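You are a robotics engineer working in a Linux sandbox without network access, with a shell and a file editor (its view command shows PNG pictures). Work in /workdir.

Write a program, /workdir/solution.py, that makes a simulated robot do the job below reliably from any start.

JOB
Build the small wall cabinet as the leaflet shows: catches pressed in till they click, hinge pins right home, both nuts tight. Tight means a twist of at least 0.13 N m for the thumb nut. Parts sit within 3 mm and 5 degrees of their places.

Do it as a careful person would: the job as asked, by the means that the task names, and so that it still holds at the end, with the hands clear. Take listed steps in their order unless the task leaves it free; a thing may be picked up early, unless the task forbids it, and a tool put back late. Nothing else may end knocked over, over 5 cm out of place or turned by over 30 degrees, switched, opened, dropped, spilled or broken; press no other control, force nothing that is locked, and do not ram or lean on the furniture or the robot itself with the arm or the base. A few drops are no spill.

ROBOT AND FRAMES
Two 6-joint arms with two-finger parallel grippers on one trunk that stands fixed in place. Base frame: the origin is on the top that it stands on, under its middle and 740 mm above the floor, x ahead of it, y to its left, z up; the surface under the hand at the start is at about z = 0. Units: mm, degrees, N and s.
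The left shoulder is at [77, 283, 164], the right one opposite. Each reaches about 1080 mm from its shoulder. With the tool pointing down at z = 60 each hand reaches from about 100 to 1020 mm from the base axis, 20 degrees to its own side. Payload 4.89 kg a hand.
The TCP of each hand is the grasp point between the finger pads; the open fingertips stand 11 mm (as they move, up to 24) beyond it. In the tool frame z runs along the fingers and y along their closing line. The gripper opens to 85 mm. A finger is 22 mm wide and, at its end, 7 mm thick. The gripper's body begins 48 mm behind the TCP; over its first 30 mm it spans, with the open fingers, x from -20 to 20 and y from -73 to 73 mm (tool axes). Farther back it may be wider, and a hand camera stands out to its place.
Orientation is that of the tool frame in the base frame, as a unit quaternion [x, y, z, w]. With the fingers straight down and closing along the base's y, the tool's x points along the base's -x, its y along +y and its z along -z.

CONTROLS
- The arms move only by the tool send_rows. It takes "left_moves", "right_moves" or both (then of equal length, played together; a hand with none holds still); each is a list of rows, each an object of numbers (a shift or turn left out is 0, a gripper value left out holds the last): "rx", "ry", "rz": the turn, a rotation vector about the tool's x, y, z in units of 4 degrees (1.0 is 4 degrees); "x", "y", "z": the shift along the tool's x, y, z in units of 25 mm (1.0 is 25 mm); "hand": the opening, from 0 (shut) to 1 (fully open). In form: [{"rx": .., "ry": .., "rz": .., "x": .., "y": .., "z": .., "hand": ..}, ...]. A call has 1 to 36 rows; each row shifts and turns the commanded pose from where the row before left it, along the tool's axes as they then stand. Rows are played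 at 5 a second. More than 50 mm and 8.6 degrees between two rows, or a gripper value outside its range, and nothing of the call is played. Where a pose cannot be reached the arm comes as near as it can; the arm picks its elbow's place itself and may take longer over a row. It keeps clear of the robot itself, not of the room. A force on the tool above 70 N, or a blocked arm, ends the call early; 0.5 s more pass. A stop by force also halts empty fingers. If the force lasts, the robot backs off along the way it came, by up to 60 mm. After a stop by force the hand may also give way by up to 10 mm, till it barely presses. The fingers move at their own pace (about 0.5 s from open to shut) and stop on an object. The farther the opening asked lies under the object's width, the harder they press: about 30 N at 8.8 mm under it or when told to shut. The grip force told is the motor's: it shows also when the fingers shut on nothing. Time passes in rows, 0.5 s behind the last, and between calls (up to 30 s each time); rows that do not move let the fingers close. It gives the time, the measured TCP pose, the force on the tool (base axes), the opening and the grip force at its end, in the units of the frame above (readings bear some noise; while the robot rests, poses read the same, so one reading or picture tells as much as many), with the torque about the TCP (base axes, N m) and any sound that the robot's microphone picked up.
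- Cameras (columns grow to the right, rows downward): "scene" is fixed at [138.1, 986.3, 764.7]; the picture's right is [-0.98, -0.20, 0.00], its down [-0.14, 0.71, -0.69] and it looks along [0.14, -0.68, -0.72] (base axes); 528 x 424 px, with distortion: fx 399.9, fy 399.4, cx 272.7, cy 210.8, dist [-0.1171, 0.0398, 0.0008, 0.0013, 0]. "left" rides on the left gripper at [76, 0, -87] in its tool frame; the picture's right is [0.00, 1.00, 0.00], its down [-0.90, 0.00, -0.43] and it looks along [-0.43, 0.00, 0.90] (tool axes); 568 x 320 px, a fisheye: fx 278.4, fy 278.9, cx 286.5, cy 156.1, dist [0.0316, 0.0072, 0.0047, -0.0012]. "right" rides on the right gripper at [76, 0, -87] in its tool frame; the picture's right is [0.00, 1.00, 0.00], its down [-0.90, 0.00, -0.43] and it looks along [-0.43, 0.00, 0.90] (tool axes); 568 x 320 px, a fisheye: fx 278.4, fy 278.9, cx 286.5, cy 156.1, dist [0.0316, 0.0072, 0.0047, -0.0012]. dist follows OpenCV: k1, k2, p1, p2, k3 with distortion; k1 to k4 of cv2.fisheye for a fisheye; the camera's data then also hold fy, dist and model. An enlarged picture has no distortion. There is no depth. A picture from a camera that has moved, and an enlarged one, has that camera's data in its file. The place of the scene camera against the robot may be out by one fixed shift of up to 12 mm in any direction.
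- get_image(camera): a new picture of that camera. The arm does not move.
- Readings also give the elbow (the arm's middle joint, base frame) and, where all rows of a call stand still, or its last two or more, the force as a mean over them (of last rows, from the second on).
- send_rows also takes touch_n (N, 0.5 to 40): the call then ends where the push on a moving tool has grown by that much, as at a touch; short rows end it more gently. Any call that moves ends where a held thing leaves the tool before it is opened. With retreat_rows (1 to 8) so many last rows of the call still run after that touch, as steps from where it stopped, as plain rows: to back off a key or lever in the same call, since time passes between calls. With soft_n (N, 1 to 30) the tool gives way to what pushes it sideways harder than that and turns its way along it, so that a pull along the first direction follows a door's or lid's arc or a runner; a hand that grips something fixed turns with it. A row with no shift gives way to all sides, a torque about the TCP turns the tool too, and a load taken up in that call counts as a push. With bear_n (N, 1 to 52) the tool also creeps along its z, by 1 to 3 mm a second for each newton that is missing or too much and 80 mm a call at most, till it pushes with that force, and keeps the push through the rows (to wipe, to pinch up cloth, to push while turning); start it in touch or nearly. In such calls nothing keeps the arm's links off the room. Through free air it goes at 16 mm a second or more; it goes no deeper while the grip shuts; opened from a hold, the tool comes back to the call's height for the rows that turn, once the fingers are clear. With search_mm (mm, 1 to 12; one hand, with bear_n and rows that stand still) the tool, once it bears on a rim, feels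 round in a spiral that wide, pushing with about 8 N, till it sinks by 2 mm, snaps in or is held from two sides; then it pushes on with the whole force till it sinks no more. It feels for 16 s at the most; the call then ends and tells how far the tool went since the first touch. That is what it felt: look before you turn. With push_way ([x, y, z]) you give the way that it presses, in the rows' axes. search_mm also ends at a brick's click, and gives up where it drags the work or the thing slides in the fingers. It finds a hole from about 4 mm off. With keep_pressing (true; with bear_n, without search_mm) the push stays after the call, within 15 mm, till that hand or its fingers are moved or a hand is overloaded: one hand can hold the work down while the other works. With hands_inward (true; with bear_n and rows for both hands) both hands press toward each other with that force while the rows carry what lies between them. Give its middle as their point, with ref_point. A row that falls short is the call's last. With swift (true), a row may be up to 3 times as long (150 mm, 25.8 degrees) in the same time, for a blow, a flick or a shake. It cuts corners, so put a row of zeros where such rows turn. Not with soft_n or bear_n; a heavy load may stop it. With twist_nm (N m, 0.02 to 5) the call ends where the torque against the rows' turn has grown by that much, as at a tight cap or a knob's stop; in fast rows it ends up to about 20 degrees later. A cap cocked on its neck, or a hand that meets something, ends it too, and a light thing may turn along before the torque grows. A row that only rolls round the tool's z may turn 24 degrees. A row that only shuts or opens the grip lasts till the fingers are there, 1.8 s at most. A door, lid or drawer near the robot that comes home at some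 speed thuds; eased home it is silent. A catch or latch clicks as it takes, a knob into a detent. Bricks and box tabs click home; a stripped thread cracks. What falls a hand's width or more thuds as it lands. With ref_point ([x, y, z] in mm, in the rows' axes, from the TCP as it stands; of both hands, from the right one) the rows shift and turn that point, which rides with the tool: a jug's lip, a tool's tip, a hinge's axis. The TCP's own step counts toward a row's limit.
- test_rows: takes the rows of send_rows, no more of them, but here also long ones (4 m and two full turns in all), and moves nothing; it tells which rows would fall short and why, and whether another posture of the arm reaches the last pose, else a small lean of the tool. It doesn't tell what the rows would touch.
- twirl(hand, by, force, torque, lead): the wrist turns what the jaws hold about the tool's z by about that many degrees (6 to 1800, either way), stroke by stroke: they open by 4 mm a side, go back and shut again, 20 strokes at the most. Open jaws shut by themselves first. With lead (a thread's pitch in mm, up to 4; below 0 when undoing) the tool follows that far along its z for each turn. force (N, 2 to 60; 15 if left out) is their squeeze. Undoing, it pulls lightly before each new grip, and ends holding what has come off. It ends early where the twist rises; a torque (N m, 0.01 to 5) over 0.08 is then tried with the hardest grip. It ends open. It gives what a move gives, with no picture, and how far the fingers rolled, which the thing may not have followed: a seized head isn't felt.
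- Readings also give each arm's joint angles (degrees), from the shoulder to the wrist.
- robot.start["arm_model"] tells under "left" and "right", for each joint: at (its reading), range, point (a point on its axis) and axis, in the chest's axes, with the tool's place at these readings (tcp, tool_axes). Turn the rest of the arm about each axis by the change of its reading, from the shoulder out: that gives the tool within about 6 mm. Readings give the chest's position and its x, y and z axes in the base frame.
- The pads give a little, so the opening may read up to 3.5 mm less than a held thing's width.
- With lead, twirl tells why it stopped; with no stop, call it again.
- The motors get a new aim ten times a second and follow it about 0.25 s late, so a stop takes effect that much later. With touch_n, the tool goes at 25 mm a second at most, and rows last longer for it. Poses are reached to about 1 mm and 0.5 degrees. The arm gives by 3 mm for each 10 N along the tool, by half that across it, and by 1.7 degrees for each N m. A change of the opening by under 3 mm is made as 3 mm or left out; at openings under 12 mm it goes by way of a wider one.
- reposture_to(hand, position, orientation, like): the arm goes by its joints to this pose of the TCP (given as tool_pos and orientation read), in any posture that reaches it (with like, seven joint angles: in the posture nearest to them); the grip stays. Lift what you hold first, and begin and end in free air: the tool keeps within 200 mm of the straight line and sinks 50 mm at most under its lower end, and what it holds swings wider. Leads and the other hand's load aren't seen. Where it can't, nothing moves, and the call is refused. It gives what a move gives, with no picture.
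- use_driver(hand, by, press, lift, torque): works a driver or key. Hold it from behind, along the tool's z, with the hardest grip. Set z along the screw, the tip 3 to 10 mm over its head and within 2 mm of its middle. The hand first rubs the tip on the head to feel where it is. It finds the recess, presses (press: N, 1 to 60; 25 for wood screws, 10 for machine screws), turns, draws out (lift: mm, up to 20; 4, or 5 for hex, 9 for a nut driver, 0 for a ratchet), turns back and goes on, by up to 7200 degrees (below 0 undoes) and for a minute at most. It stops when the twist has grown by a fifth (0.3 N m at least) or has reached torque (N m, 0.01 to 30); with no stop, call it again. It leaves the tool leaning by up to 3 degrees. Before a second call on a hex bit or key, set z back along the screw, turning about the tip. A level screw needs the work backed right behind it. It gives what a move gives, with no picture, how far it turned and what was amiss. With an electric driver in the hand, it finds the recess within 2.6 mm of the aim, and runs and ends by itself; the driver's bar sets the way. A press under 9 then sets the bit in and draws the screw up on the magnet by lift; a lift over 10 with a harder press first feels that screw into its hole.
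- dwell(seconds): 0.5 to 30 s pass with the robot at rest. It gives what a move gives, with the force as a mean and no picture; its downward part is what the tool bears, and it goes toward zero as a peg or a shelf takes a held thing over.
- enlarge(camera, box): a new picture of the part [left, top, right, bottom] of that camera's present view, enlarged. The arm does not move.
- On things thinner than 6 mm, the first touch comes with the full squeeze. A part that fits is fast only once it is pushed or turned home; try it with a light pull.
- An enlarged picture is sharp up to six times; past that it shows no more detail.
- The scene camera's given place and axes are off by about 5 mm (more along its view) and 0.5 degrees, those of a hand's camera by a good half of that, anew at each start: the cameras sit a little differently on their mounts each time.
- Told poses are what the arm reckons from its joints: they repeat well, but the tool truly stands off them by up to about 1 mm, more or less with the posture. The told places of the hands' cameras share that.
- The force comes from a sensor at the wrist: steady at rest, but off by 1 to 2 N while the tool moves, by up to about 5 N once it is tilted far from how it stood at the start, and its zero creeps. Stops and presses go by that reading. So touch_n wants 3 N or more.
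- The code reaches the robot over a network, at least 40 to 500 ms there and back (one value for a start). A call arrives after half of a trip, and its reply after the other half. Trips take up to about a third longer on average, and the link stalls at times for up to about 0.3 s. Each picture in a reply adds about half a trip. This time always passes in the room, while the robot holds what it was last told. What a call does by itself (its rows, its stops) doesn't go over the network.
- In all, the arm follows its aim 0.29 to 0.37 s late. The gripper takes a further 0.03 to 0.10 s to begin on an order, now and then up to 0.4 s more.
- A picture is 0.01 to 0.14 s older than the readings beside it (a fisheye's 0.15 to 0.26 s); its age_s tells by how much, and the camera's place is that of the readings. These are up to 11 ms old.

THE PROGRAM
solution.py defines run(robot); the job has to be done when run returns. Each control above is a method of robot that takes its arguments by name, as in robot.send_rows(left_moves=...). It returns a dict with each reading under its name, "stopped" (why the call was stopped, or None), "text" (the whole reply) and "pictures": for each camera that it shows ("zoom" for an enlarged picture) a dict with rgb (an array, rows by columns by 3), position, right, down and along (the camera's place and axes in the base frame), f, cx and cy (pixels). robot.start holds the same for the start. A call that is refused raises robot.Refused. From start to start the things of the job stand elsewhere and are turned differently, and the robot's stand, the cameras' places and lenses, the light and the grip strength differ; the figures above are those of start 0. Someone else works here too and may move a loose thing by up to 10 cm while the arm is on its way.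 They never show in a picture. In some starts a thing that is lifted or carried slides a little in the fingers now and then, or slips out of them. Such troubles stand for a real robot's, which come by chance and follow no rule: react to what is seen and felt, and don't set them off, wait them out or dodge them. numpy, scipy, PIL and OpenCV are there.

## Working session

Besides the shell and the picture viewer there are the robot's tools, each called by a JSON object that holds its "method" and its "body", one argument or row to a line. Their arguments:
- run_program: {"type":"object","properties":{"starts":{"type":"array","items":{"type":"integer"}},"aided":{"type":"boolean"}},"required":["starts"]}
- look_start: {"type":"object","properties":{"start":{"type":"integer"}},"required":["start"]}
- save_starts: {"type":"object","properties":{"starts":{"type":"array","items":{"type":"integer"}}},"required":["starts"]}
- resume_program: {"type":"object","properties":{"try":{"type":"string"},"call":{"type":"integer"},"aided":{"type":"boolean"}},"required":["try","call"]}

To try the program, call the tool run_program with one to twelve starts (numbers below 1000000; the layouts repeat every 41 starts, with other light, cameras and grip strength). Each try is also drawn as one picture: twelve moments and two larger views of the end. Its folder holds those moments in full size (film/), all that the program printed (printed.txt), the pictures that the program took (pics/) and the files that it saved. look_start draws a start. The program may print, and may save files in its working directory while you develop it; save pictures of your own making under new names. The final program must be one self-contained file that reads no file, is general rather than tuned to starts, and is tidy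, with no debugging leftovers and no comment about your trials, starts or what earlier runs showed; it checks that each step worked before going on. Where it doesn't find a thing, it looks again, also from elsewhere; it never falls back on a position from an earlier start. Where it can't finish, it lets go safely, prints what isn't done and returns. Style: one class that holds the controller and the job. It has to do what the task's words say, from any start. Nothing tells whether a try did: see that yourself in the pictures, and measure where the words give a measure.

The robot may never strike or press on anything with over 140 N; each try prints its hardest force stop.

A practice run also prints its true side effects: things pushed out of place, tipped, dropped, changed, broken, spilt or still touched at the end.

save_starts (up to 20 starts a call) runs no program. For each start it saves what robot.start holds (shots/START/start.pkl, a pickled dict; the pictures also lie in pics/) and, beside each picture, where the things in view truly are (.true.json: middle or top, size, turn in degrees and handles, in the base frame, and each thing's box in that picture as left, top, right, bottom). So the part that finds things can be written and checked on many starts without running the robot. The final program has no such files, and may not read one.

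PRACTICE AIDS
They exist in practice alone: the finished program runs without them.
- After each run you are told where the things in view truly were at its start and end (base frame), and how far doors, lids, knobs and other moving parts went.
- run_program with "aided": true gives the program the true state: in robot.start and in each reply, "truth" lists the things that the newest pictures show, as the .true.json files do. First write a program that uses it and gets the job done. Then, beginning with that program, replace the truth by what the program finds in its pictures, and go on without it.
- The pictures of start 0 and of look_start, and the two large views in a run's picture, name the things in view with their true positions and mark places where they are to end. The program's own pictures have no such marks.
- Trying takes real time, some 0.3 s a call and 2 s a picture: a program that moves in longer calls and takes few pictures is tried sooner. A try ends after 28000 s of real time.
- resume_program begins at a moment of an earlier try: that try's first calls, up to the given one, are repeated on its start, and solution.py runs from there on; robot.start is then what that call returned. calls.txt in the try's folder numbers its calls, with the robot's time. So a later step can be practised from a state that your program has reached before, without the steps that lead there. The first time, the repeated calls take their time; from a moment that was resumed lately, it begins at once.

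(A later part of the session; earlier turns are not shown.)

```bash
cd /workdir && cat src/50_handle.py
```

```text
    # ------------------------------------------------------------------ taking and placing

    def ease(self, hand, T, width, thing, lift):
        """How well the hand can work at T on a thing, coming from `lift` behind; below 0 where it cannot."""
        behind = T @ shift(z=-lift)
        arms = [self.joints(hand, pose) for pose in (T, behind)]
        if None in arms:
            return -np.inf
        balls = np.vstack([balls_at(T, self.gripper_balls(width)), self.links(hand, T, 20)])
        room = self.clearance(balls, [thing]) + 1
        if room < 0 or (balls[:, 2] - balls[:, 3]).min() < -0.5:
            return -np.inf
        robot = -np.inf
        for heading in PARKING:
            other = self.parked(OTHER[hand], heading)
            robot = max(robot, min(self.robot_gap(hand, pose, width, other) for pose in (T, behind)))
            if robot > 35:
                break
        if robot < -8:
            return -np.inf
        sight = self.clearance(beads(at(behind, MOUNT[:3, 3]), at(T, (0, 0, 10)), 4, 30), [thing]) > 0
        tried = sum(np.exp(-norm((T - H)[:3, 3]) / 30 - min(norm(turn_between(T, H @ S)) for S in HALF_TURN) / 30)
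                    for other, H in self.hindered if other == hand)
        merit = 270 + 2 * min(room, 12) + 4 * min(robot, 10) + min(robot, 35) + 25 * sight + min(arms[0][0][2], 60) / 3 \
            + 3 * min(self.gap(balls, self.clutter), 10) - 80 * tried \
            - np.degrees(np.arccos(min(-T[2, 2], 1))) - max(abs(arms[0][0][5]) - 60, 0) / 12
        return max(merit, 1)

    def plans(self, thing, places, grasps):
        """The ways (merit, hand, grasp, width, turn) of taking a thing to one of the places, best first."""
        plans = []
        for hand in HANDS:
            for rank, (grasp, width) in enumerate(grasps):
                with self.imagine(thing, thing.pose, hand, inv(grasp)):
                    picks = [(self.ease(hand, thing.pose @ S @ grasp, width + SLACK, thing, 100), S)
                             for S in KINDS[thing.name].alike]
                    there = max(self.ease(hand, place @ grasp, width + 6, thing, 60) for place in places) \
                        if max(here for here, _ in picks) > 0 else -np.inf
                plans += [(here + there - rank, hand, grasp, width, S) for here, S in picks if here + there > 0]
        return sorted(plans, key=lambda plan: -plan[0])

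    def settle(self, hand, goal, back=(0, 0, 4), turns=True):
        """Aims the tool closely at a pose. Each move ends a little off at random, so the misses are averaged."""
        if self.move(hand, goal, step=15, touch_n=8, rest=3)["stopped"]:
            self.hindered.append((hand, goal @ shift(z=20)))
            self.back_off(hand, 60)
            raise RuntimeError("the hand met something")
        for count in range(1, 7):
            T = self.pose(hand)
            turn = turn_between(T, goal) * turns
            askew = abs(turn[2]) > 0.15 or norm(turn) > 0.4
            end = shift(*(goal - T)[:3, 3] / count) @ T @ spin(turn * askew)
            if self.move(hand, shift(*back) @ end @ spin(UP * 1.2 * askew), end, rest=3)["stopped"]:
                raise RuntimeError("the hand met something")
            if count > 1 and not askew:
                return

    def true_up(self, hand, goal):
        """Lifts the tool a little and lowers it again till it stands just at a pose along its own x."""
        for count in range(1, 10):
            miss = (inv(self.pose(hand)) @ goal)[0, 3]
            self.note("  true", round(miss, 2))
            if abs(miss) < 0.22:
                return
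            end = self.pose(hand) @ shift(miss / count, 0, -0.5 * (count == 1))
            self.move(hand, shift(z=2.5) @ end, end, step=1.3, rest=2)

    def back_off(self, hand, distance):
        return self.move(hand, self.pose(hand) @ shift(z=-distance), step=30, rest=2)

    def check_load(self, hand):
        thing = self.held[hand]
        if thing is not None and self.width(hand) < thing.width - 4:
            self.held[hand] = None
            self.forget(thing)
            self.note("LOST", thing.name, self.pose(hand)[:3, 3])
            raise RuntimeError("the " + thing.name + " slipped out of the fingers")

    def confirm(self, hand, thing):
        """Measures a thing from close by, and looks round for it if it is not there."""
        if self.examine(hand, thing):
            return
        self.mistaken.append((thing.name, thing.pose[:2, 3]))
        if thing.sought or not (self.go(hand, shift(z=110) @ self.pose(hand)) and self.examine(hand, thing, 120)):
            self.forget(*self.loose(*PARTS))
        thing.sought = True
        raise RuntimeError("the " + thing.name + " was not where it had been seen")

    def take(self, hand, thing, grasp, width, turn):
        """Measures a thing from behind its grasp, grips it and lifts it."""
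        planned = thing.pose @ turn @ grasp
        self.confirm(hand, thing)
        goal = thing.pose @ turn @ grasp
        if norm((goal - planned)[:3, 3]) > 2 and self.ease(hand, goal, width + SLACK, thing, 100) < 0:
            raise RuntimeError("the " + thing.name + " has to be taken in another way")
        tips = at(goal, [(x, y, fingertip(width)) for x in (-11, 11) for y in (-width / 2, width / 2)])
        goal = shift(z=max(0.8 - tips[:, 2].min(), 0)) @ goal
        self.settle(hand, goal @ shift(z=-28))
        self.move(hand, self.pose(hand) @ shift(z=28), touch_n=6, step=5, rest=2)
        if at(inv(goal), self.pose(hand)[:3, 3])[2] > -3:
            self.grip(hand, 0)
        self.note("  grip", self.width(hand), self.force(hand), at(inv(goal), self.pose(hand)[:3, 3]).round(2))
        if not min(width, 2 * KINDS[thing.name].boxes[0][1].min()) - 3.5 < self.width(hand) < width + 1.5:
            self.grip(hand, width + SLACK)
            self.back_off(hand, 80)
            self.confirm(hand, thing)
            self.hindered.append((hand, goal))
            raise RuntimeError("the grip missed the " + thing.name)
        error = inv(self.pose(hand)) @ thing.pose @ turn @ grasp
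        thing.in_hand = shift(error[0, 3], 0, error[2, 3]) @ spin((0, turn_between(np.eye(4), error)[1], 0)) @ inv(grasp)
        thing.width, thing.sought, self.held[hand] = min(width, self.width(hand) + 1), False, thing
        for heading in self.parkings(hand, [self.pose(hand) @ shift(z=-z) for z in (60, 104)])[:1]:
            if self.robot_gap(hand, self.pose(hand) @ shift(z=-104)) < 12:
                self.park(OTHER[hand], heading)
        self.slide(hand, UP * 14, step=5)
        self.back_off(hand, 90)

    def pick(self, thing, plans):
        """Takes a thing by the first plan that the arm can follow; gives the hand, or None."""
        tried = []
        for _, hand, grasp, width, turn in plans:
            T = thing.pose @ turn @ grasp
            if len(tried) < 24 and not any(h == hand and np.allclose(T, H, atol=0.4) for h, H in tried):
                tried.append((hand, T))
                if self.go(hand, T @ shift(z=-100), [T], opening=width + SLACK):
                    self.note("pick", thing.name, hand, round(_), "lean", round(np.degrees(np.arccos(min(-T[2, 2], 1)))), "at", grasp[:3, 3].round())
                    self.take(hand, thing, grasp, width, turn)
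                    return hand
                self.hindered.append((hand, T))
        return None

    def carry(self, hand, places, offset, **options):
        """Takes the held thing to `offset` beside the handiest of the places; gives its number, or None."""
        thing = self.held[hand]
        poses = [place @ inv(thing.in_hand) for place in places]
        merits = [self.ease(hand, T, thing.width + 6, thing, 60) for T in poses]
        for i in np.argsort(merits)[::-1][:12]:
            if self.go(hand, shift(*offset) @ poses[i], [poses[i]], **options):
                return i
        return None

    def aim(self, hand, seat):
        """The tool's pose that has the held thing on a seat of the cabinet."""
        return self.cabinet.pose @ seat @ inv(self.held[hand].in_hand)

    def lower(self, hand, goal, force=5.0, beyond=2.0, step=5.0):
        """Goes down to a pose till it is felt; gives how far short of it the tool ended."""
        self.slide(hand, UP * (goal[2, 3] - beyond - self.pose(hand)[2, 3]), touch_n=force, step=step, rest=1)
        return self.pose(hand)[2, 3] - goal[2, 3]

    def feel_in(self, hand, force=8.0, reach=3.5, **options):
        return self.send(hand, [{}] * 2, bear_n=force, search_mm=reach, **options)

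    def release(self, hand, seat=None, wider=9.0, back=80.0):
        thing, self.held[hand] = self.held[hand], None
        thing.seat = seat
        thing.pose = self.pose(hand) @ thing.in_hand if seat is None else self.cabinet.pose @ seat
        self.grip(hand, thing.width + wider)
        self.back_off(hand, back)

    def put_down(self, hand, places):
        """Sets the held thing down on one of the places."""
        thing = self.held[hand]
        chosen = self.carry(hand, places, UP * 45)
        if chosen is None:
            raise RuntimeError("no way to put the " + thing.name + " down")
        goal = places[chosen] @ inv(thing.in_hand)
        self.settle(hand, shift(z=12) @ goal)
        self.note("  down", round(self.lower(hand, goal, 3.5, 1.0, 2.5), 2))
        self.release(hand)
        thing.pose = frame((*thing.pose[:2, 3], places[chosen][2, 3]), yaw_of(thing.pose))

    def set_aside(self, hand):
        """Lays a small thing on the table, or a large one back where it was."""
        thing = self.held[hand]
        small = np.ptp(corners(thing.name), axis=0).max() < 100
        spots = [frame(spot + UP * min(KINDS[thing.name].heights), yaw) for spot in self.free_spots(thing)[:3]
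                 for yaw in range(0, 360, 45)]
        self.put_down(hand, spots if small and spots else [thing.pose])

    def free_spots(self, thing):
        """Bare places on the table, roomy and central ones first."""
        points = self.bare_places
        rooms = [min(self.clearance(np.array([(x, y, z, 0) for z in (8, 60)]), [thing]),
                     norm(self.clutter[:, :2] - (x, y)).min(), 70) for x, y, _ in points]
        spots = []
        for i in np.argsort(0.12 * norm(points - (240, 0, 0)) - rooms):
            if rooms[i] > 25 and all(norm(points[i] - spot) > 55 for spot in spots):
                spots.append(points[i])
        return spots[:6]

    def shift_nearer(self, thing, places):
        """Moves a thing to a free spot from where one hand can take it to the places."""
        sort, options = KINDS[thing.name], []
        for spot in self.free_spots(thing):
            poses = [frame(spot + UP * min(sort.heights), yaw) for yaw in range(0, 360, 30)]
            for pose in poses if sort.turn else poses[:1]:
                if self.clearance(balls_at(pose, filling(thing.name)), [thing]) > 12:
                    with self.imagine(thing, pose):
                        options += [(plan[0], pose) for plan in self.plans(thing, places, sort.grasps)[:1]]
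            if len(options) > (5 if sort.turn else 1):
                break
        options.sort(key=lambda option: -option[0])
        rests = [pose @ S for merit, pose in options[:5] if merit > options[0][0] - 40
                 for S in (sort.rolls if sort.turn else sort.alike[::3])]
        hand = rests and self.pick(thing, self.plans(thing, rests, sort.grasps + list(sort.makeshift)))
        if not hand:
            raise RuntimeError("no hand can take the " + thing.name)
        self.put_down(hand, rests)

    @contextmanager
    def imagine(self, thing, pose, hand=None, in_hand=None):
        """Has a thing at a pose, or in a hand, for the time of planning."""
        truth = thing.pose, thing.in_hand, self.held
        thing.pose, thing.in_hand = pose, in_hand
        self.held = {h: thing if h == hand else self.held[h] for h in HANDS}
        yield
        thing.pose, thing.in_hand, self.held = truth

    def fetch(self, name, places):
        """Gets a thing of this kind into a hand that can bring it to one of the places; gives that hand."""
        for hand in HANDS:
            if self.held[hand] is not None and self.held[hand].name == name:
                return hand
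        if not self.loose(name):
            self.survey()
        if not self.loose(name):
            raise RuntimeError("no " + name + " was found")
        for relays_left in (2, 1, 0):
            choices = [(self.plans(thing, places, KINDS[name].grasps), thing) for thing in self.loose(name)]
            for plans, thing in sorted(choices, key=lambda choice: -choice[0][0][0] if choice[0] else 0):
                hand = self.pick(thing, plans)
                if hand:
                    return hand
            if relays_left:
                self.shift_nearer(self.loose(name)[0], places)
        raise RuntimeError("no hand can bring the " + name)

    def bring(self, name, seat, offset, glance=None):
        """Fetches a part to `offset` (cabinet's axes) beside its seat and measures the cabinet from there.

        Gives the hand and the seat, turned as the part is.
        """
        seats = [seat @ S @ R for S in KINDS[name].alike for R in KINDS[name].rolls]
        hand = self.fetch(name, [self.cabinet.pose @ T for T in seats])
        for _ in range(2):
            chosen = self.carry(hand, [self.cabinet.pose @ T for T in seats], self.cabinet.pose[:3, :3] @ offset)
            if chosen is None:
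                raise RuntimeError("no way to the cabinet with the " + name)
            if (glance or self.glance)(hand):
                self.measure_held(hand)
                return hand, seats[chosen]
            self.look_for_cabinet(hand)
        raise RuntimeError("the cabinet could not be measured")

    def measure_held(self, hand):
        """Follows a thing that has slid in the fingers."""
        thing = self.held[hand]
        sort = KINDS[thing.name]
        if sort.gripped is None:
            return
        points = at(thing.in_hand, corners(thing.name, 5))
        points[:, 0] = np.maximum(points[:, 0], -18)
        picture = self.shoot(hand, at(self.pose(hand), points))
        centre = shift(z=fingertip(thing.width) - 8)

        def outline(eye):
            edges = placed_at(inv(centre) @ thing.in_hand, sort.gripped)(eye)
            x, y = edges[:, 0], np.abs(edges[:, 1])
            return edges[(x > 13) | (x > -13) & (y < 4.5) & (thing.width > 11)]

        spread = (2, 0.5, 4, 0, 2, 0.5) if sort.turn else (0, 0.5, 4, 0, 0, 0)
        fits = [self.fit([(picture, sort.shade, outline)], picture["tool"] @ centre @ shift(z=slid) @ spin((0, pitch, 0)),
                         spread, (2.5, 1.2, 0.7, 0.4), hidden=False)
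                for slid in (0, 4, 8) for pitch in ((0, 3, -3, 6, -6, 9, -9) if sort.turn else (0,))]
        pose, share = max(fits, key=lambda fit: fit[1] - 0.02 * norm((fit[0] - picture["tool"] @ centre)[:3, 3]))
        change = inv(picture["tool"] @ centre) @ pose
        self.note("  held", thing.name, round(share, 2), change[:3, 3].round(1), turn_between(np.eye(4), change)[1:].round(1))
        if share > 0.75 and (norm(change[:3, 3]) > 2 or norm(turn_between(np.eye(4), change)) > 2):
            change[1, 3] = 0
            thing.in_hand = centre @ change @ inv(centre) @ thing.in_hand

    def measure_door(self, hand):
        """The door swivels, sags and slides on the stud that it is held by. Gives its pose."""
        door, self.held[hand] = self.held[hand], None
        picture = self.shoot(hand, at(self.pose(hand), [(x, y, 26) for x in (-40, 190) for y in (-170, 170)]))
        self.held[hand] = door
        stud = shift(*at(inv(door.in_hand), (0, 0, 18)))
        known = picture["tool"] @ door.in_hand @ stud
        views = [(picture, lightness, placed_at(inv(stud), face_outline)),
                 (picture, lightness, placed_at(inv(stud) @ shift(-stud[0, 3], STUDS[0][1]), stud_outline))]
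        fits = []
        for slid in (0, 5, 10):
            _, pose = self.scan(picture, lightness, placed_at(inv(stud), door_outline), known @ shift(z=-slid), 0.1,
                                np.arange(-20, 20.1), 1.5)[0]
            fits.append(self.fit(views, pose, (0.3, 0.3, 0.5, 0.6, 0.6, 2), (3, 1.5, 0.7, 0.4)))
            if fits[-1][1] > 0.85:
                break
        pose, share = max(fits, key=lambda fit: fit[1])
        change = inv(known) @ pose
        self.note("  held door", round(share, 2), change[:3, 3].round(2), turn_between(np.eye(4), change).round(2))
        if share < 0.65:
            raise RuntimeError("the door could not be measured in the hand")
        change[:2, 3] = 0
        door.in_hand = door.in_hand @ stud @ change @ inv(stud)
        return self.pose(hand) @ door.in_hand

    def note(self, *words):
        pass
```

```bash
cd /workdir && cat src/60_job.py src/70_run.py src/90_main.py; cat dev.py mkexp.py build.sh x_s2.py x_drop.py lg.sh
```

```text
    # ------------------------------------------------------------------ the job

    def prepare(self):
        """Looks over the table and gauges both cameras."""
        if self.cabinet is None:
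            self.survey()
        for hand in HANDS:
            if hand not in self.calibrated:
                self.calibrate(hand)

    def make_room(self):
        """Draws the cabinet nearer if the leaflet stands in the way of a hinge pin."""
        ends = np.c_[at(self.cabinet.pose, [(s * 232, HINGE_Y, HINGE_Z - 6) for s in (1, -1)]), (8, 8)]
        others = [thing for thing in self.things if thing.name != "leaflet"]
        lack = 10 - self.clearance(ends, others)
        self.note("room", round(lack, 1))
        if lack < 3:
            return
        walls = [self.cabinet.pose @ frame((s * 144, 25, RIM), 90 + flip) @ from_above(-20, 12.0)[0]
                 for s in (1, -1) for flip in (0, 180)]
        near = sorted(walls, key=lambda T: T[0, 3])[:2]
        free = self.clearance(balls_at(self.cabinet.pose, filling("cabinet")), [self.cabinet, *self.loose("leaflet")])
        pull = np.array([-min(1.15 * lack, free - 3, 35), 0, 0])
        self.note("pull", pull, free)
        for hand, T in sorted(((hand, T) for hand in HANDS for T in near), key=lambda way: -self.ease(*way, 30, self.cabinet, 60)):
            if self.go(hand, shift(z=60) @ T, [T, shift(*pull) @ T], opening=34):
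                if self.lower(hand, T, beyond=0) < 3:
                    self.grip(hand, 0)
                    self.slide(hand, pull, step=3, rest=2)
                    self.set_cabinet(shift(*pull) @ self.cabinet.pose)
                    self.grip(hand, 34)
                self.back_off(hand, 80)
                self.look_for_cabinet(hand)
                return

    def insert(self, hand, seat, entry):
        """Lowers the held part by `entry` into its seat, feeling for the way in where it is held up."""
        goal = self.aim(hand, seat)
        self.settle(hand, shift(z=entry + 9) @ goal)
        seated = min(entry / 2, 12)
        short = self.lower(hand, goal, 5)
        self.note("  short", round(short, 2))
        for _ in range(3):
            if short > seated:
                if short > entry - 15:
                    self.feel_in(hand)
                else:
                    self.move(hand, *(shift(*self.ring((0, 0, -0.1 * i), 1.1, 6)[i % 6]) @ self.pose(hand) for i in range(13)),
                              shift(z=-1.2) @ self.pose(hand), rest=1)
                    self.slide(hand, UP * 3)
                short = self.lower(hand, goal, 6)
                self.note("  short", round(short, 2), at(inv(goal), self.pose(hand)[:3, 3]).round(2))
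        if 2 < short <= seated:
            self.note("  pressed", round(self.lower(hand, goal, 14), 2))
        if short > seated:
            self.slide(hand, UP * (entry + 25 - short), step=15)
            raise RuntimeError("the " + self.held[hand].name + " did not go in")

    def set_in(self, name, seat, entry):
        """Puts a board or a rail into its grooves, or a spacer or the bar on the studs."""
        hand, seat = self.bring(name, seat, UP * (entry + 22))
        self.insert(hand, seat, entry)
        if name == "shelf":
            self.true_up(hand, self.aim(hand, seat))
        self.release(hand, seat, back=entry + 50)

    def slot_offsets(self):
        """How far each shelf stands off along itself, as a free hand sees it along the line of the slots."""
        views = [self.cabinet.pose @ S @ shift(-x, 0, 215) @ DOWN for x in (10, 50, -30) for S in HALF_TURN]
        for hand, view in sorted(product(HANDS, views), key=lambda way: -self.ease(*way, 85, None, 0)):
            if self.held[hand] is None and self.go(hand, view, opening=85):
                if not self.glance(hand):
                    self.look_for_cabinet(hand)
                    raise RuntimeError("the cabinet has moved")
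                shelves = self.fitted("shelf")
                picture = self.shoot(hand, at(self.cabinet.pose, [(x, y, RIM) for x in (-65, 65) for y in (-10, 10)]), True)
                fits = [self.fit([(picture, lightness, slot_outline)], shelf.pose, (1, 0, 0, 0, 0, 0), (1.5, 0.8, 0.4))
                        for shelf in shelves]
                self.note("slots", hand, [(round((inv(self.cabinet.pose) @ T)[1, 3], 2), round(share, 2)) for T, share in fits])
                return [(shelf, (T - shelf.pose)[:3, 3]) for shelf, (T, share) in zip(shelves, fits) if share > 0.45]
        return []

    def line_up_shelves(self):
        """Shifts the shelves in their grooves till their slots lie in line for the divider."""
        for _ in range(3):
            astray = [(shelf, offset) for shelf, offset in self.slot_offsets() if norm(offset) > 0.35]
            for shelf, offset in astray:
                grasps = [shelf.pose @ S @ from_above(18.0, 6.0)[0] for S in HALF_TURN]
                for hand, T in sorted(product(HANDS, grasps), key=lambda way: -self.ease(*way, 20, shelf, 50)):
                    if self.held[hand] is None and self.go(hand, shift(z=50) @ T, [T], opening=20):
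                        self.settle(hand, shift(z=28) @ T)
                        if self.lower(hand, T, beyond=0) < 3:
                            self.grip(hand, 0)
                            self.true_up(hand, shift(*-offset) @ self.pose(hand))
                            self.grip(hand, 20)
                        self.back_off(hand, 80)
                        break
            if not astray:
                return

    def set_divider(self):
        self.line_up_shelves()
        self.set_in("divider", frame((0, 0, FLOOR + 29)), RIM - FLOOR)

    def stand_up(self):
        """Turns a lying catch on to its stem, with a grip that leans over its magnet."""
        if not self.loose("lying catch"):
            return
        catch = ([thing for thing in self.held.values() if thing is not None] + self.loose("lying catch"))[0]
        places = [frame(spot + 10.5 * UP, yaw) @ inv(LIE) for spot in self.free_spots(catch)[:4] for yaw in range(0, 360, 45)]
        hand = self.fetch("lying catch", places)
        catch = self.held[hand]
        self.put_down(hand, places)
        catch.name = "standing catch"

    def set_catch(self, block):
        if not self.loose("standing catch", "lying catch"):
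            self.survey()
        if not self.loose("standing catch"):
            self.stand_up()
        hand, seat = self.bring("standing catch", frame((*block, BLOCK_TOP + 2.5)), UP * 38)
        goal = self.aim(hand, seat)
        self.settle(hand, shift(z=16) @ goal)
        short = self.lower(hand, goal, 6)
        heard = self.state["text"]
        if "snap" not in heard and short > 4:
            heard += self.feel_in(hand, 12)["text"]
        if "snap" not in heard:
            heard += self.send(hand, [{}] * 8, bear_n=25)["text"]
        self.note("  short", round(short, 2), at(inv(goal), self.pose(hand)[:3, 3]).round(2))
        if "snap" not in heard:
            self.slide(hand, UP * 35, step=15)
            raise RuntimeError("the catch did not click")
        self.release(hand, seat, back=50)

    def mesh_knuckles(self, hand, seat, sway):
        """Levels the held door and lowers it, swaying on its stud, till its knuckles drop between the cabinet's."""
        for _ in range(4):
            pose = self.measure_door(hand)
            self.move(hand, shift(z=24) @ self.aim(hand, seat), step=5, turn=1, rest=4)
            if norm(turn_between(pose, self.cabinet.pose)) < 1:
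                break
        goal = self.aim(hand, seat)
        self.settle(hand, shift(z=20) @ goal)
        start = shift(z=-20) @ self.pose(hand)
        hanging = self.torque(hand)
        sways = [shift(z=15.5 - 0.9 * i) @ start @ spin(UP * sway * (-1) ** i) for i in range(7)]
        self.move(hand, *sways, shift(z=9.5) @ start, shift(z=7) @ start, step=3, turn=0.61, rest=4)
        relief = (self.torque(hand) - hanging) @ self.cabinet.pose[:3, 0]
        self.note("  relief", round(relief, 2), self.force(hand), hanging)
        if abs(relief) < 0.18:
            short = self.lower(hand, goal, 5, 3, 2.5)
            self.note("  short", round(short, 2), self.force(hand), self.torque(hand))
            if short < 3.5:
                return True
        self.slide(hand, UP * (goal[2, 3] + 24 - self.pose(hand)[2, 3]), step=4, rest=4)
        return False

    def set_door(self):
        seat, slowly = frame((0, 0, RIM)), {"step": 20, "turn": 3, "rest": 5}
        hand = self.fetch("door", [self.cabinet.pose @ seat])
        door = self.held[hand]
        self.measure_door(hand)
        for aside in (130, 90, 60):
            if self.go(hand, shift(*self.cabinet.pose[:3, :3] @ (0, -aside, 100)) @ self.aim(hand, seat), **slowly):
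                picture = self.shoot(hand, at(self.cabinet.pose, [(x, y, RIM) for x in (-170, 170) for y in (0, 130)]))
                if not (self.find_cabinet(picture) or self.find_cabinet(picture, 120)):
                    self.note("cabinet unseen")
                break
        if not self.go(hand, shift(z=30) @ self.aim(hand, seat), [self.aim(hand, seat)], **slowly):
            raise RuntimeError("no way to the cabinet with the door")
        if not any(self.mesh_knuckles(hand, seat, sway) for sway in (1.5, 2.4)):
            raise RuntimeError("the door's knuckles did not go between the cabinet's")
        self.release(hand, seat, 20, 100)
        picture = self.look_for_cabinet(hand)
        pose, share = self.fit([(picture, lightness, face_outline)], door.pose, (3, 3, 5, 2, 2, 1), (3, 1.5, 0.7, 0.4))
        hinges = self.scan(picture, lightness, knuckle_outline(((98, 112), (136, 150)), HINGE_Z), self.cabinet.pose, 3, (0,), 0.7)
        self.note("  lies", round(share, 2), (pose - door.pose)[:3, 3].round(1), turn_between(door.pose, pose).round(1),
                  round(hinges[0][0], 2), (inv(self.cabinet.pose) @ hinges[0][1])[:2, 3].round(1))

    def push_pin(self, hand, seat, side):
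        """Pushes the held pin in from outside, and draws it out again if it does not go home.

        A pin that misses, binds or is home takes the loose cabinet along. Gives how far short it ended.
        """
        out = side * self.cabinet.pose[:3, 0]
        self.settle(hand, shift(*out * 55) @ self.aim(hand, seat), out * 3)
        for push in (12, 14, 20, 16, 8):
            out, start = side * self.cabinet.pose[:3, 0], self.pose(hand)
            before = (start - self.aim(hand, seat))[:3, 3] @ out
            self.slide(hand, -out * min(push, before + 4), step=3, touch_n=12, rest=3)
            self.sight_hinge(hand, side)
            left = (self.pose(hand) - self.aim(hand, seat))[:3, 3] @ out
            self.note("  pin", round(left, 2), at(inv(self.aim(hand, seat)), self.pose(hand)[:3, 3]).round(2), self.force(hand))
            if left < 2.3 and before + 2.5 < push:
                return 0.0
            if left > 2.3 and before - left < min(push, before) - 5:
                break
        self.slide(hand, out * (58 - left), step=5, rest=2)
        self.sight_hinge(hand, side)
        return max(left, 2.3)

    def set_pin(self, side):
        seat = frame((side * 134.5, HINGE_Y, HINGE_Z), 90 + 90 * side)
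        hand, seat = self.bring("pin", seat, np.array([side * 56.0, 0, 22]), lambda hand: self.sight_hinge(hand, side))
        for higher in (0, 2.3, -2.3, 4.6):
            short = self.push_pin(hand, shift(z=higher) @ seat, side)
            if short < 46:
                break
        if short:
            self.back_off(hand, 40)
            self.set_aside(hand)
            raise RuntimeError("the pin did not go home")
        self.release(hand, seat, back=50)

    def start_thread(self, hand, goal, press):
        """Sets the held nut on its stud and turns it back and on; True if a light pull then finds it held."""
        self.settle(hand, shift(z=15) @ goal)
        free, wrist = self.force(hand)[2], self.state[hand + "_joint angles"][-1]
        back = np.clip(80, 45 - wrist, 170 - wrist)
        self.note("  short", round(self.lower(hand, goal, 3.5, step=2.5), 2), at(inv(goal), self.pose(hand)[:3, 3]).round(2))
        self.send(hand, [{"rz": -back / 40}] * 10 + [{"rz": 3.0}] * 18 + [{}] * 2, bear_n=press)
        self.slide(hand, UP * (3.5 + press / 4), step=2, rest=4)
        pull = free - self.force(hand)[2]
        self.note("  pull", round(pull, 2), at(inv(goal), self.pose(hand)[:3, 3]).round(2))
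        if pull > 1.2:
            self.slide(hand, UP * -3.0, step=2, rest=2)
        else:
            self.slide(hand, UP * 12, step=4)
            self.move(hand, self.pose(hand) @ spin(UP * (back - 216) / 2), shift(z=28) @ goal, rest=3)
        return pull > 1.2

    def set_nut(self, stud):
        hand, seat = self.bring("nut", frame((*stud, RIM + 48.5)), UP * 28)
        nut = self.held[hand]
        for press in (4, 5, 6):
            goal = self.aim(hand, seat)
            if self.start_thread(hand, goal, press):
                break
            self.glance(hand)
            self.measure_held(hand)
        else:
            self.set_aside(hand)
            raise RuntimeError("the nut did not take the thread")
        self.held[hand], tight = None, False
        for _ in range(6):
            if not tight:
                reply = self.call("twirl", hand=hand, by=1200, force=15, torque=0.17, lead=1.0)
                tight = "rose to the torque" in reply["text"] and self.pose(hand)[2, 3] < goal[2, 3] + 3
        self.held[hand] = nut
        self.note("  end", tight, at(inv(goal), self.pose(hand)[:3, 3]).round(2))
        self.release(hand, seat, back=50)
        return tight

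    def steps(self):
        yield "looking over the table", self.prepare, ()
        yield "making room", self.make_room, ()
        for i, block in enumerate(BLOCKS, 1):
            yield f"catch {i}", self.set_catch, (block,)
        for i, x in enumerate(GROOVES, 1):
            yield f"shelf {i}", self.set_in, ("shelf", frame((x, 0, FLOOR + 36), 90), RIM - FLOOR)
        yield "divider", self.set_divider, ()
        for i, x in enumerate(NOTCHES, 1):
            yield f"rail {i}", self.set_in, ("rail", frame((x, 0, NOTCH_FLOOR + 4), 90), RIM - NOTCH_FLOOR)
        yield "door", self.set_door, ()
        for i, side in enumerate(sorted((1, -1), key=lambda side: -side * self.cabinet.pose[0, 0]), 1):
            yield f"hinge pin {i}", self.set_pin, (side,)
        for i, stud in enumerate(STUDS, 1):
            yield f"spacer {i}", self.set_in, ("spacer", frame((*stud, RIM + 22)), STUD_TOP - DOOR_THICK)
        yield "pull bar", self.set_in, ("bar", frame((0, STUDS[0][1], RIM + 36)), STUD_TOP - 32)
        for i, stud in enumerate(STUDS, 1):
            yield f"nut {i}", self.set_nut, (stud,)

    def attempt(self, label, step, arguments):
        """Does a step, trying again after a setback. False if it cannot be done, or if the step says so."""
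        for _ in range(6):
            try:
                return step(*arguments) in (None, True)
            except (RuntimeError, self.robot.Refused) as setback:
                print(label + ":", setback)
                self.note("SETBACK", label, setback)
        return False

    def let_go(self, hand):
        """Sets down what the hand holds, if need be right where it is, and takes the hand out of the way."""
        if self.held[hand] is not None:
            with suppress(RuntimeError):
                self.set_aside(hand)
        if self.held[hand] is not None:
            self.lower(hand, np.eye(4), 4, step=10)
            self.release(hand)
        self.park(hand)

    def run(self):
        steps = self.steps()
        for label, step, arguments in steps:
            if not self.attempt(label, step, arguments):
                print("Not done:", ", ".join([label] + [later for later, _, _ in steps]))
                break
        else:
            print("The cabinet is built.")
        for hand in HANDS:
            self.attempt("clearing the " + hand + " hand", self.let_go, (hand,))


def run(robot):
    CabinetBuilder(robot).run()

import pickle, time, traceback, base64, zlib
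np.set_printoptions(precision=2, suppress=True, linewidth=200)
def log(*a):
    with open('log.txt','a') as f: print(*a,file=f)
def brief(r):
    known=('clock','left_','right_','chest','left joints','right joints')
    return ' / '.join(l for l in r['text'].split('\n') if not l.startswith(known+('head pan',)))
class Stop(BaseException): pass
import builtins, collections
SAID=collections.Counter()
def print(*a,file=None):
    if file: return builtins.print(*a,file=file)
    SAID[' '.join(map(str,a))[:70]]+=1
class Dev(CabinetBuilder):
    LAST=None; SKIP=(); GO_ON=False
    def __init__(s,robot):
        s.truth=robot.start.get('truth') or []; s.ncall=0; s.tag=''; s.done=[]
        super().__init__(robot)
    def call(s,name,**k):
        try: r=super().call(name,**k)
        except s.robot.Refused as e: log('  #%d REFUSED'%s.ncall,name,e); raise
        s.ncall+=1
        if r.get('truth'): s.truth=r['truth']
        b=brief(r)
        if name in('send_rows','twirl','reposture_to','dwell') and (b or set(k)-{'left_moves','right_moves','seconds'}):
            h=k.get('hand') or ('left' if 'left_moves' in k else 'right')
            log('  #%d %.0fs'%(s.ncall,r['clock']),name[:5],h[0],' '.join('%s=%s'%(a,v) for a,v in k.items() if 'moves' not in a and a!='hand'),r[h+'_tool_pos'],'F',r[h+'_contact_force'],'T',r[h+'_ft_torque'],'w',r[h+'_gripper_width'],'|',b.replace('the commanded pose now lies on the row\'s line, as far along as the tool got','').replace('the force on the tool changed by as much as was asked','touch'))
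        if name=='test_rows' and b!='every row is in reach': log('  #%d test'%s.ncall,b[:200])
        return r
    def shoot(s,hand,points,*a):
        p=super().shoot(hand,points,*a)
        q=dict(p,rgb=None,free=np.packbits(p['free']),mount=s.mount[hand],truth=s.truth,tag=s.tag,call=s.ncall,things=[(t.name,t.pose,t.seat,t.in_hand,t is s.held[hand]) for t in s.things]); p['call']=s.ncall
        pickle.dump(q,open('p%03d.pkl'%s.ncall,'wb'))
        return p
    def note(s,*w): log('#%d'%s.ncall,*w)
    def save(s,tag):
        d={k:v for k,v in s.__dict__.items() if k not in('robot','state','truth')}; d['lens']={h:dict(v,rgb=np.zeros((320,568,0))) for h,v in d['lens'].items()}
        pickle.dump(d,open('state_%s.pkl'%tag.replace(' ','_'),'wb')); log('== %s at call %d, %.0f s, cpu %.0f'%(tag,s.ncall,s.state['clock'],time.process_time()))
    @classmethod
    def resume(cls,robot,blob):
        s=cls(robot) if 'arm_model' in robot.start and 'left' in robot.start.get('pictures',{}) else cls.__new__(cls)
        s.robot=robot; s.state=robot.start; s.truth=[]
        s.__dict__.update(pickle.loads(zlib.decompress(base64.b64decode(blob))))
        return s
    def attempt(s,label,step,arguments):
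        if label in s.done or label in s.SKIP: return True
        s.tag=label; s.call('dwell',seconds=0.5); s.save(label)
        ok=super().attempt(label,step,arguments); s.done.append(label)
        if not ok and s.GO_ON and not label.startswith(('look','clear')):
            print('SKIPPED',label); ok=True
            for h in HANDS:
                if s.held[h] is not None: super().attempt('x',s.let_go,(h,))
        if label==s.LAST: s.call('dwell',seconds=0.5); s.save('last'); raise Stop
        return ok
def play(s):
    try: s.run()
    except Stop: pass
    except Exception: log(traceback.format_exc()[-900:]); print('CRASH',s.tag)
    builtins.print('; '.join(k+('*%d'%v if v>1 else '') for k,v in SAID.items()))
    log('== end %.0f s, cpu %.0f'%(s.state['clock'],time.process_time()))
"""mkexp.py LAST|- [state.pkl|-] [extra.py] : builds a dev solution.py that stops after step LAST, optionally resumed"""
import sys,pickle,base64,subprocess,zlib
a=sys.argv[1:]+['-']*3
t='\nDev.LAST=%r\n'%a[0]
if a[2]!='-': t+=open(a[2]).read()
if a[1]!='-':
    t+='BLOB=%r\ndef run(robot): play(Dev.resume(robot,BLOB))\n'%base64.b64encode(zlib.compress(open(a[1],'rb').read()))
    print('resume at call',pickle.load(open(a[1],'rb'))['ncall'])
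else: t+='def run(robot): play(Dev(robot))\n'
open('exp.py','w').write(t); subprocess.run(['./build.sh','exp.py'])
#!/bin/bash
cd /workdir
if [ -n "$1" ]; then cat src/[1-8]*.py dev.py $1 > solution.py; else cat src/*.py > solution.py; fi
cat src/[1-8]*.py > core.py
python3 -c "import ast;ast.parse(open('solution.py').read())"
Dev.SKIP=('catch 1','catch 2','rail 1','rail 2','rail 3')
class Drop(Dev):
    def steps(s):
        yield "looking over the table", s.prepare, ()
        s.rng=np.random.default_rng(int(abs(s.cabinet.pose[0,3])*1000))
        b=['shelf','divider']; s.rng.shuffle(b)
        for n in ('catch','spacer','nut','pin','bar','rail',b[0],'door'): yield 'drop '+n, s.drop, (n,)
        yield 'final survey', s.last, ()
    def last(s):
        for hand,place,yaw in VIEWS[0]:
            if s.go(hand, frame(place, yaw) @ DOWN, opening=85): s.shoot(hand, at(s.pose(hand) @ MOUNT, [(-198, -270, 300), (198, 126, 300)]))
    def drop(s,n):
        if s.tag in s.tried: return
        s.tried.append(s.tag)
        for t in s.loose(*(('standing catch','lying catch') if n=='catch' else (n,))):
            hand=s.pick(t,s.plans(t,[t.pose],KINDS[t.name].grasps+list(KINDS[t.name].makeshift[:2])))
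            if hand: break
        else: return
        way=(s.cabinet.pose-s.pose(hand))[:3,3]*(1,1,0); k=s.rng.integers(0,4)*(s.rng.random()<.7)
        goal=shift(*unit(way)*(14 if n=='door' else 35)*k+UP*s.rng.uniform(0,40))@s.pose(hand)
        rows=s.rows_along([s.pose(hand),goal],30 if n!='door' else 15)+[{}]; rows[max(len(rows)-3,0)]['hand']=(t.width+4)/85
        s.held[hand]=None; s.forget(t); s.send(hand,rows); s.call('dwell',seconds=2); place=s.pose(hand)[:3,3]*(1,1,0); s.note('dropped',n,s.pose(hand)[:3,3].round())
        s.slide(hand,UP*60); s.grip(hand,85)
        for dy in (-55,55):
            if any(s.go(h,frame(place+(0,dy,z),yaw)@shift(-10)@DOWN) and (hand:=h) for z in (270,340) for h in (hand,OTHER[hand]) for yaw in (0,-60*SIDE[h])):
                s.shoot(hand,s.ring(place,230 if n in('door','shelf','divider') else 190))
Drop.tried=[]
#!/bin/bash
# lg.sh run from to : condensed log
sed -n "/$2/,/${3:-NEVER}/p" runs/$1/log.txt | sed -E 's/np\.float64\(([^)]*)\)/\1/g; s/array\(//g; s/ +/ /g; s/stopped in row [0-9]+ \((left|right) hand\): //; s/send_ //; s/, /,/g' | sed -E "s#(/ )?hardest press of base,trunk or arm so far: [0-9]+ N( / stops so far: [0-9]+)?##; s#(/ )?stops so far: [0-9]+##" | grep -v "^ *#[0-9]* [0-9]*s .*w [0-9.]* | *$" | grep -v " stock " | cut -c1-${W:-210}
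```

```bash
cd /workdir && ./build.sh && ./lg.sh 031_start169 "== door" | head -70; echo; ./lg.sh 031_start178 "== hinge pin 1" | head -60
```

```text
== door at call 231,452 s,cpu 105
#233 pick door left 882 lean 0 at [48. 90. 38.]
#234 door examine [(2.1,0.92,[414.8,532.9,30.1]),171.7,0.0)]
#239 grip 5.5 [-2.4 -0.6 -0.4] [0.03 0.43 0.07]
#242 held door 0.93 [0.02 0.09 0.04] [ 0.61 -0.27 -0.17]
#247 cabinet 0.7 0.96 [349.5 95.63 0.22] 4.35
#250 held door 0.94 [0.01 0.06 0.08] [ 0.29 0.42 -3.49]
#252 held door 0.93 [-0.01 0.08 -0.01] [ 0.02 0.04 -0.26]
#258 relief -0.2 [-1. -0.3 -4.2] [ 0.42 -0.25 0. ]
#260 held door 0.94 [0.04 0.1 0.02] [-0.68 -1.47 -5.12]
#262 held door 0.95 [0.02 0.09 0.05] [ 0. -0.04 -0.26]
#268 relief -0.33 [-1.2 1.3 -3.7] [ 0.37 -0.36 -0.01]
#269 SETBACK door the door's knuckles did not go between the cabinet's
#270 held door 0.94 [0.06 0.05 0.19] [-0.31 -0.91 -2.96]
#273 cabinet 0.71 0.94 [349.72 95.96 0.23] 4.36
#276 held door 0.96 [0.08 0.1 0.09] [-0.07 -0.53 1.12]
#278 held door 0.96 [0.07 0.11 0.11] [ 0.01 -0.03 0.03]
#284 relief 0.0 [-0.4 0.4 -4.6] [ 0.33 -0.36 -0.01]
 #285 592s l touch_n=5 [391.4,189.6,123.2] F [-0.1,-1.3,-2.4] T [0.49,-0.05,0.04] w 5.5 | touch; 
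#285 short 0.45 [-0.1 -1.3 -2.4] [ 0.49 -0.05 0.04]
#290 cabinet 0.75 0.93 [349.92 95.71 0.54] 4.41
#290 lies 0.96 [-0.1 0. -0.1] [-0. -0.1 -0. ] 0.39 [-0.6 1.4]
== hinge pin 1 at call 291,600 s,cpu 129
 #294 test right hand would fall short: row 18 (row 18: the arm would meet the robot's body; short by 29.0 mm and 0.0 degrees; no clear posture reaches the last pose from here)
 #295 test right hand would fall short: row 19 (row 19: the arm would meet the robot's body; short by 29.0 mm and 0.0 degrees; no clear posture reaches the last pose from here)
 #296 test right hand would fall short: row 19 (row 19: the arm would meet the robot's body; short by 29.0 mm and 0.0 degrees; no clear posture reaches the last pose from here)
 #297 test right hand would fall short: row 19 (row 19: the arm would meet the robot's body; short by 30.0 mm and 0.0 degrees; no clear posture reaches the last pose from here)
 #300 test right hand would fall short: row 24 (row 24: the arm would meet the robot's body; short by 28.0 mm and 0.0 degrees; no clear posture reaches the last pose from here)
 #301 test right hand would fall short: row 25 (row 25: the arm would meet the robot's body; short by 28.0 mm and 0.0 degrees; no clear posture reaches the last pose from here)
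 #302 test right hand would fall short: row 25 (row 25: the arm would meet the robot's body; short by 29.0 mm and 0.0 degrees; no clear posture reaches the last pose from here)
 #303 test right hand would fall short: row 25 (row 25: the arm would meet the robot's body; short by 28.0 mm and 0.0 degrees; no clear posture reaches the last pose from here)
 #304 test right hand would fall short: row 18 (row 18: the arm would meet the robot's body; short by 6.0 mm and 0.0 degrees; no clear posture reaches the last pose from here; it does with the tool turned by [-
 #305 test right hand would fall short: row 19 (row 19: the arm would meet the robot's body; short by 6.0 mm and 0.0 degrees; no clear posture reaches the last pose from here; it does with the tool turned by [-
 #306 test right hand would fall short: row 19 (row 19: the arm would meet the robot's body; short by 6.0 mm and 0.0 degrees; no clear posture reaches the last pose from here; it does with the tool turned by [-
 #307 test right hand would fall short: row 19 (row 19: the arm would meet the robot's body; short by 6.0 mm and 0.0 degrees; no clear posture reaches the last pose from here; it does with the tool turned by [-
 #308 test right hand would fall short: row 24 (row 24: the arm would meet the robot's body; short by 6.0 mm and 0.0 degrees; no clear posture reaches the last pose from here; it does with the tool turned by [0
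 #309 test right hand would fall short: row 25 (row 25: the arm would meet the robot's body; short by 6.0 mm and 0.0 degrees; no clear posture reaches the last pose from here; it does with the tool turned by [0
 #310 test right hand would fall short: row 25 (row 25: the arm would meet the robot's body; short by 6.0 mm and 0.0 degrees; no clear posture reaches the last pose from here; it does with the tool turned by [0
 #311 test right hand would fall short: row 25 (row 25: the arm would meet the robot's body; short by 5.0 mm and 0.0 degrees; no clear posture reaches the last pose from here; it does with the tool turned by [0
 #312 test left hand would fall short: row 18 (row 18: the arm would meet the robot's body; short by 15.0 mm and 0.0 degrees; no clear posture reaches the last pose from here; it does with the tool turned by [0
 #313 test left hand would fall short: row 21 (row 21: the arm would meet the robot's body; short by 15.0 mm and 0.0 degrees; no clear posture reaches the last pose from here; it does with the tool turned by [0
 #314 test left hand would fall short: row 24 (row 24: the arm would meet the robot's body; short by 14.0 mm and 0.0 degrees; no clear posture reaches the last pose from here; it does with the tool turned by [0
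 #315 test left hand would fall short: row 18 (row 18: the arm would meet the robot's body; short by 15.0 mm and 0.0 degrees; no clear posture reaches the last pose from here; it does with the tool turned by [0
 #316 test left hand would fall short: row 18 (row 18: the arm would meet the robot's body; short by 14.0 mm and 0.0 degrees; no clear posture reaches the last pose from here; it does with the tool turned by [0
 #317 test left hand would fall short: row 21 (row 21: the arm would meet the robot's body; short by 14.0 mm and 0.0 degrees; no clear posture reaches the last pose from here; it does with the tool turned by [0
 #318 test left hand would fall short: row 23 (row 23: the arm would meet the robot's body; short by 14.0 mm and 0.0 degrees; no clear posture reaches the last pose from here; it does with the tool turned by [0
 #319 test left hand would fall short: row 18 (row 18: the arm would meet the robot's body; short by 14.0 mm and 0.0 degrees; no clear posture reaches the last pose from here; it does with the tool turned by [0
 #324 test left hand would fall short: row 20 (row 20: the arm would meet the robot's body; short by 9.0 mm and 0.0 degrees; no clear posture reaches the last pose from here)
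 #325 test left hand would fall short: row 23 (row 23: the arm would meet the robot's body; short by 9.0 mm and 0.0 degrees; no clear posture reaches the last pose from here)
 #326 test left hand would fall short: row 21 (row 21: the arm would meet the robot's body; short by 9.0 mm and 0.0 degrees; no clear posture reaches the last pose from here)
 #327 test left hand would fall short: row 24 (row 24: the arm would meet the robot's body; short by 9.0 mm and 0.0 degrees; no clear posture reaches the last pose from here)
 #328 test left hand would fall short: row 20 (row 20: the arm would meet the robot's body; short by 9.0 mm and 0.0 degrees; no clear posture reaches the last pose from here)
 #329 test left hand would fall short: row 23 (row 23: the arm would meet the robot's body; short by 13.0 mm and 0.0 degrees; no clear posture reaches the last pose from here)
 #330 test left hand would fall short: row 21 (row 21: the arm would meet the robot's body; short by 9.0 mm and 0.0 degrees; no clear posture reaches the last pose from here)
 #331 test left hand would fall short: row 24 (row 24: the arm would meet the robot's body; short by 11.0 mm and 0.0 degrees; no clear posture reaches the last pose from here)
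#331 SETBACK hinge pin 1 no hand can take the pin
 #332 test left hand would fall short: row 18 (row 18: the arm would meet the robot's body; short by 14.0 mm and 0.0 degrees; no clear posture reaches the last pose from here; it does with the tool turned by [0
 #333 test left hand would fall short: row 21 (row 21: the arm would meet the robot's body; short by 14.0 mm and 0.0 degrees; no clear posture reaches the last pose from here; it does with the tool turned by [0
 #334 test left hand would fall short: row 24 (row 24: the arm would meet the robot's body; short by 13.0 mm and 0.0 degrees; no clear posture reaches the last pose from here; it does with the tool turned by [0
 #335 test left hand would fall short: row 18 (row 18: the arm would meet the robot's body; short by 14.0 mm and 0.0 degrees; no clear posture reaches the last pose from here; it does with the tool turned by [0
 #336 test left hand would fall short: row 18 (row 18: the arm would meet the robot's body; short by 13.0 mm and 0.0 degrees; no clear posture reaches the last pose from here; it does with the tool turned by [0
 #337 test left hand would fall short: row 21 (row 21: the arm would meet the robot's body; short by 13.0 mm and 0.0 degrees; no clear posture reaches the last pose from here; it does with the tool turned by [0
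 #338 test left hand would fall short: row 23 (row 23: the arm would meet the robot's body; short by 13.0 mm and 0.0 degrees; no clear posture reaches the last pose from here; it does with the tool turned by [0
 #339 test left hand would fall short: row 18 (row 18: the arm would meet the robot's body; short by 13.0 mm and 0.0 degrees; no clear posture reaches the last pose from here; it does with the tool turned by [0
 #340 test left hand would fall short: row 20 (row 20: the arm would meet the robot's body; short by 9.0 mm and 0.0 degrees; no clear posture reaches the last pose from here)
 #341 test left hand would fall short: row 23 (row 23: the arm would meet the robot's body; short by 9.0 mm and 0.0 degrees; no clear posture reaches the last pose from here)
 #342 test left hand would fall short: row 21 (row 21: the arm would meet the robot's body; short by 9.0 mm and 0.0 degrees; no clear posture reaches the last pose from here)
 #343 test left hand would fall short: row 24 (row 24: the arm would meet the robot's body; short by 9.0 mm and 0.0 degrees; no clear posture reaches the last pose from here)
 #344 test left hand would fall short: row 20 (row 20: the arm would meet the robot's body; short by 9.0 mm and 0.0 degrees; no clear posture reaches the last pose from here)
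 #345 test left hand would fall short: row 23 (row 23: the arm would meet the robot's body; short by 13.0 mm and 0.0 degrees; no clear posture reaches the last pose from here)

== hinge pin 1 at call 201,409 s,cpu 109
#206 pick pin right 809 lean 18 at [-1. 7. 20.]
#207 pin examine [(3.4,0.64,[164.8,333.2,24. ]),-89.6,0.0)]
#215 grip 4.9 [ 0. -0.3 -1.2] [0.28 0.1 0.54]
 #223 462s r touch_n=3.5 [405.7,-100.1,26.4] F [0.2,-0.2,0.6] T [0.05,0.01,0.01] w 4.9 | touch; 
#223 down 0.98
#227 pick pin right 871 lean 0 at [-29. -0. 20.]
#228 pin examine [(2.2,0.17,[ 406.3,-102.4,4.8]),-147.8,-4.4)]
#233 grip 12.1 [ 0.5 -0.1 0.4] [ 0.49 -0.13 0.62]
#238 hinge 0.87 0.91 0.5 [-1.67 -0.93] 179.61 -1.38
#246 hinge 0.84 1.0 0.0 [2.23 0.89] 179.6 0.2
#246 pin 44.86 [-44.86 0.45 -0.31] [ 0.7 0.4 -1.1]
#248 hinge 0.81 0.87 0.08 [-0.58 -1.23] 179.64 -0.81
#248 pin 30.18 [-30.18 -0.82 0.17] [ 0.9 0.1 -1. ]
#250 hinge 0.73 0.55 0.0 [-0.08 0.7 ] -179.22 0.0
#250 pin 9.98 [-9.98 -1.15 0.17] [ 0.4 0.3 -0.7]
#252 hinge 0.72 0.96 0.0 [ 5.31 -0.59] -179.7 0.0
#252 pin 2.58 [-2.57 -1.2 -0.09] [ 4.3 0.4 -1.4]
#254 hinge 0.7 1.0 0.0 [6.08 0.49] -179.12 0.0
#254 pin 2.55 [-2.55 -0.7 0.11] [ 5.8 1.1 -1. ]
#256 hinge 0.87 1.0 0.5 [-1.67 0.57] -179.12 -1.14
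 #263 526s r touch_n=3.5 [483.6,-124.9,25.4] F [0.7,-0.6,1.1] T [0.1,0.05,0.0] w 11.5 | touch; 
#263 down 1.02
#265 SETBACK hinge pin 1 the pin did not go home
#270 pick pin left 871 lean 0 at [-29. -0. 20.]
#271 pin examine [(3.4,0.43,[ 453. ,-122.3,4.8]),-179.9,-4.4)]
#280 grip 11.5 [-0.1 -0.4 0.4] [0.21 0.65 0.27]
#285 hinge 0.88 1.0 0.81 [ 0.84 -0.31] -179.35 -0.85
#293 hinge 0.84 1.0 1.0 [0.2 0.25] -179.27 -0.97
#293 pin 43.44 [-43.44 -0.11 0.1 ] [-0.2 -0.2 -0.4]
#295 hinge 0.82 1.0 1.0 [-0.13 0.03] -179.29 -1.02
#295 pin 29.3 [-29.3 -0.17 -0.21] [ 0.3 -0.7 -0.6]
#297 hinge 0.8 1.0 0.0 [ 0.77 -0.27] -179.51 0.0
#297 pin 9.98 [-9.98 0.49 0.08] [ 0. -0.4 -0.6]
#299 hinge 0.66 0.87 0.0 [ 4.26 -0.39] -179.03 0.0
#299 pin 1.24 [-1.24 -0.22 -0.82] [ 5. 1.8 -1.5]
== hinge pin 2 at call 302,596 s,cpu 124
#302 SETBACK hinge pin 2 no hand can take the pin
#302 SETBACK hinge pin 2 no hand can take the pin
#302 SETBACK hinge pin 2 no hand can take the pin
#302 SETBACK hinge pin 2 no hand can take the pin
#302 SETBACK hinge pin 2 no hand can take the pin
#302 SETBACK hinge pin 2 no hand can take the pin
== last at call 303,607 s,cpu 134
== end 607 s,cpu 134
```

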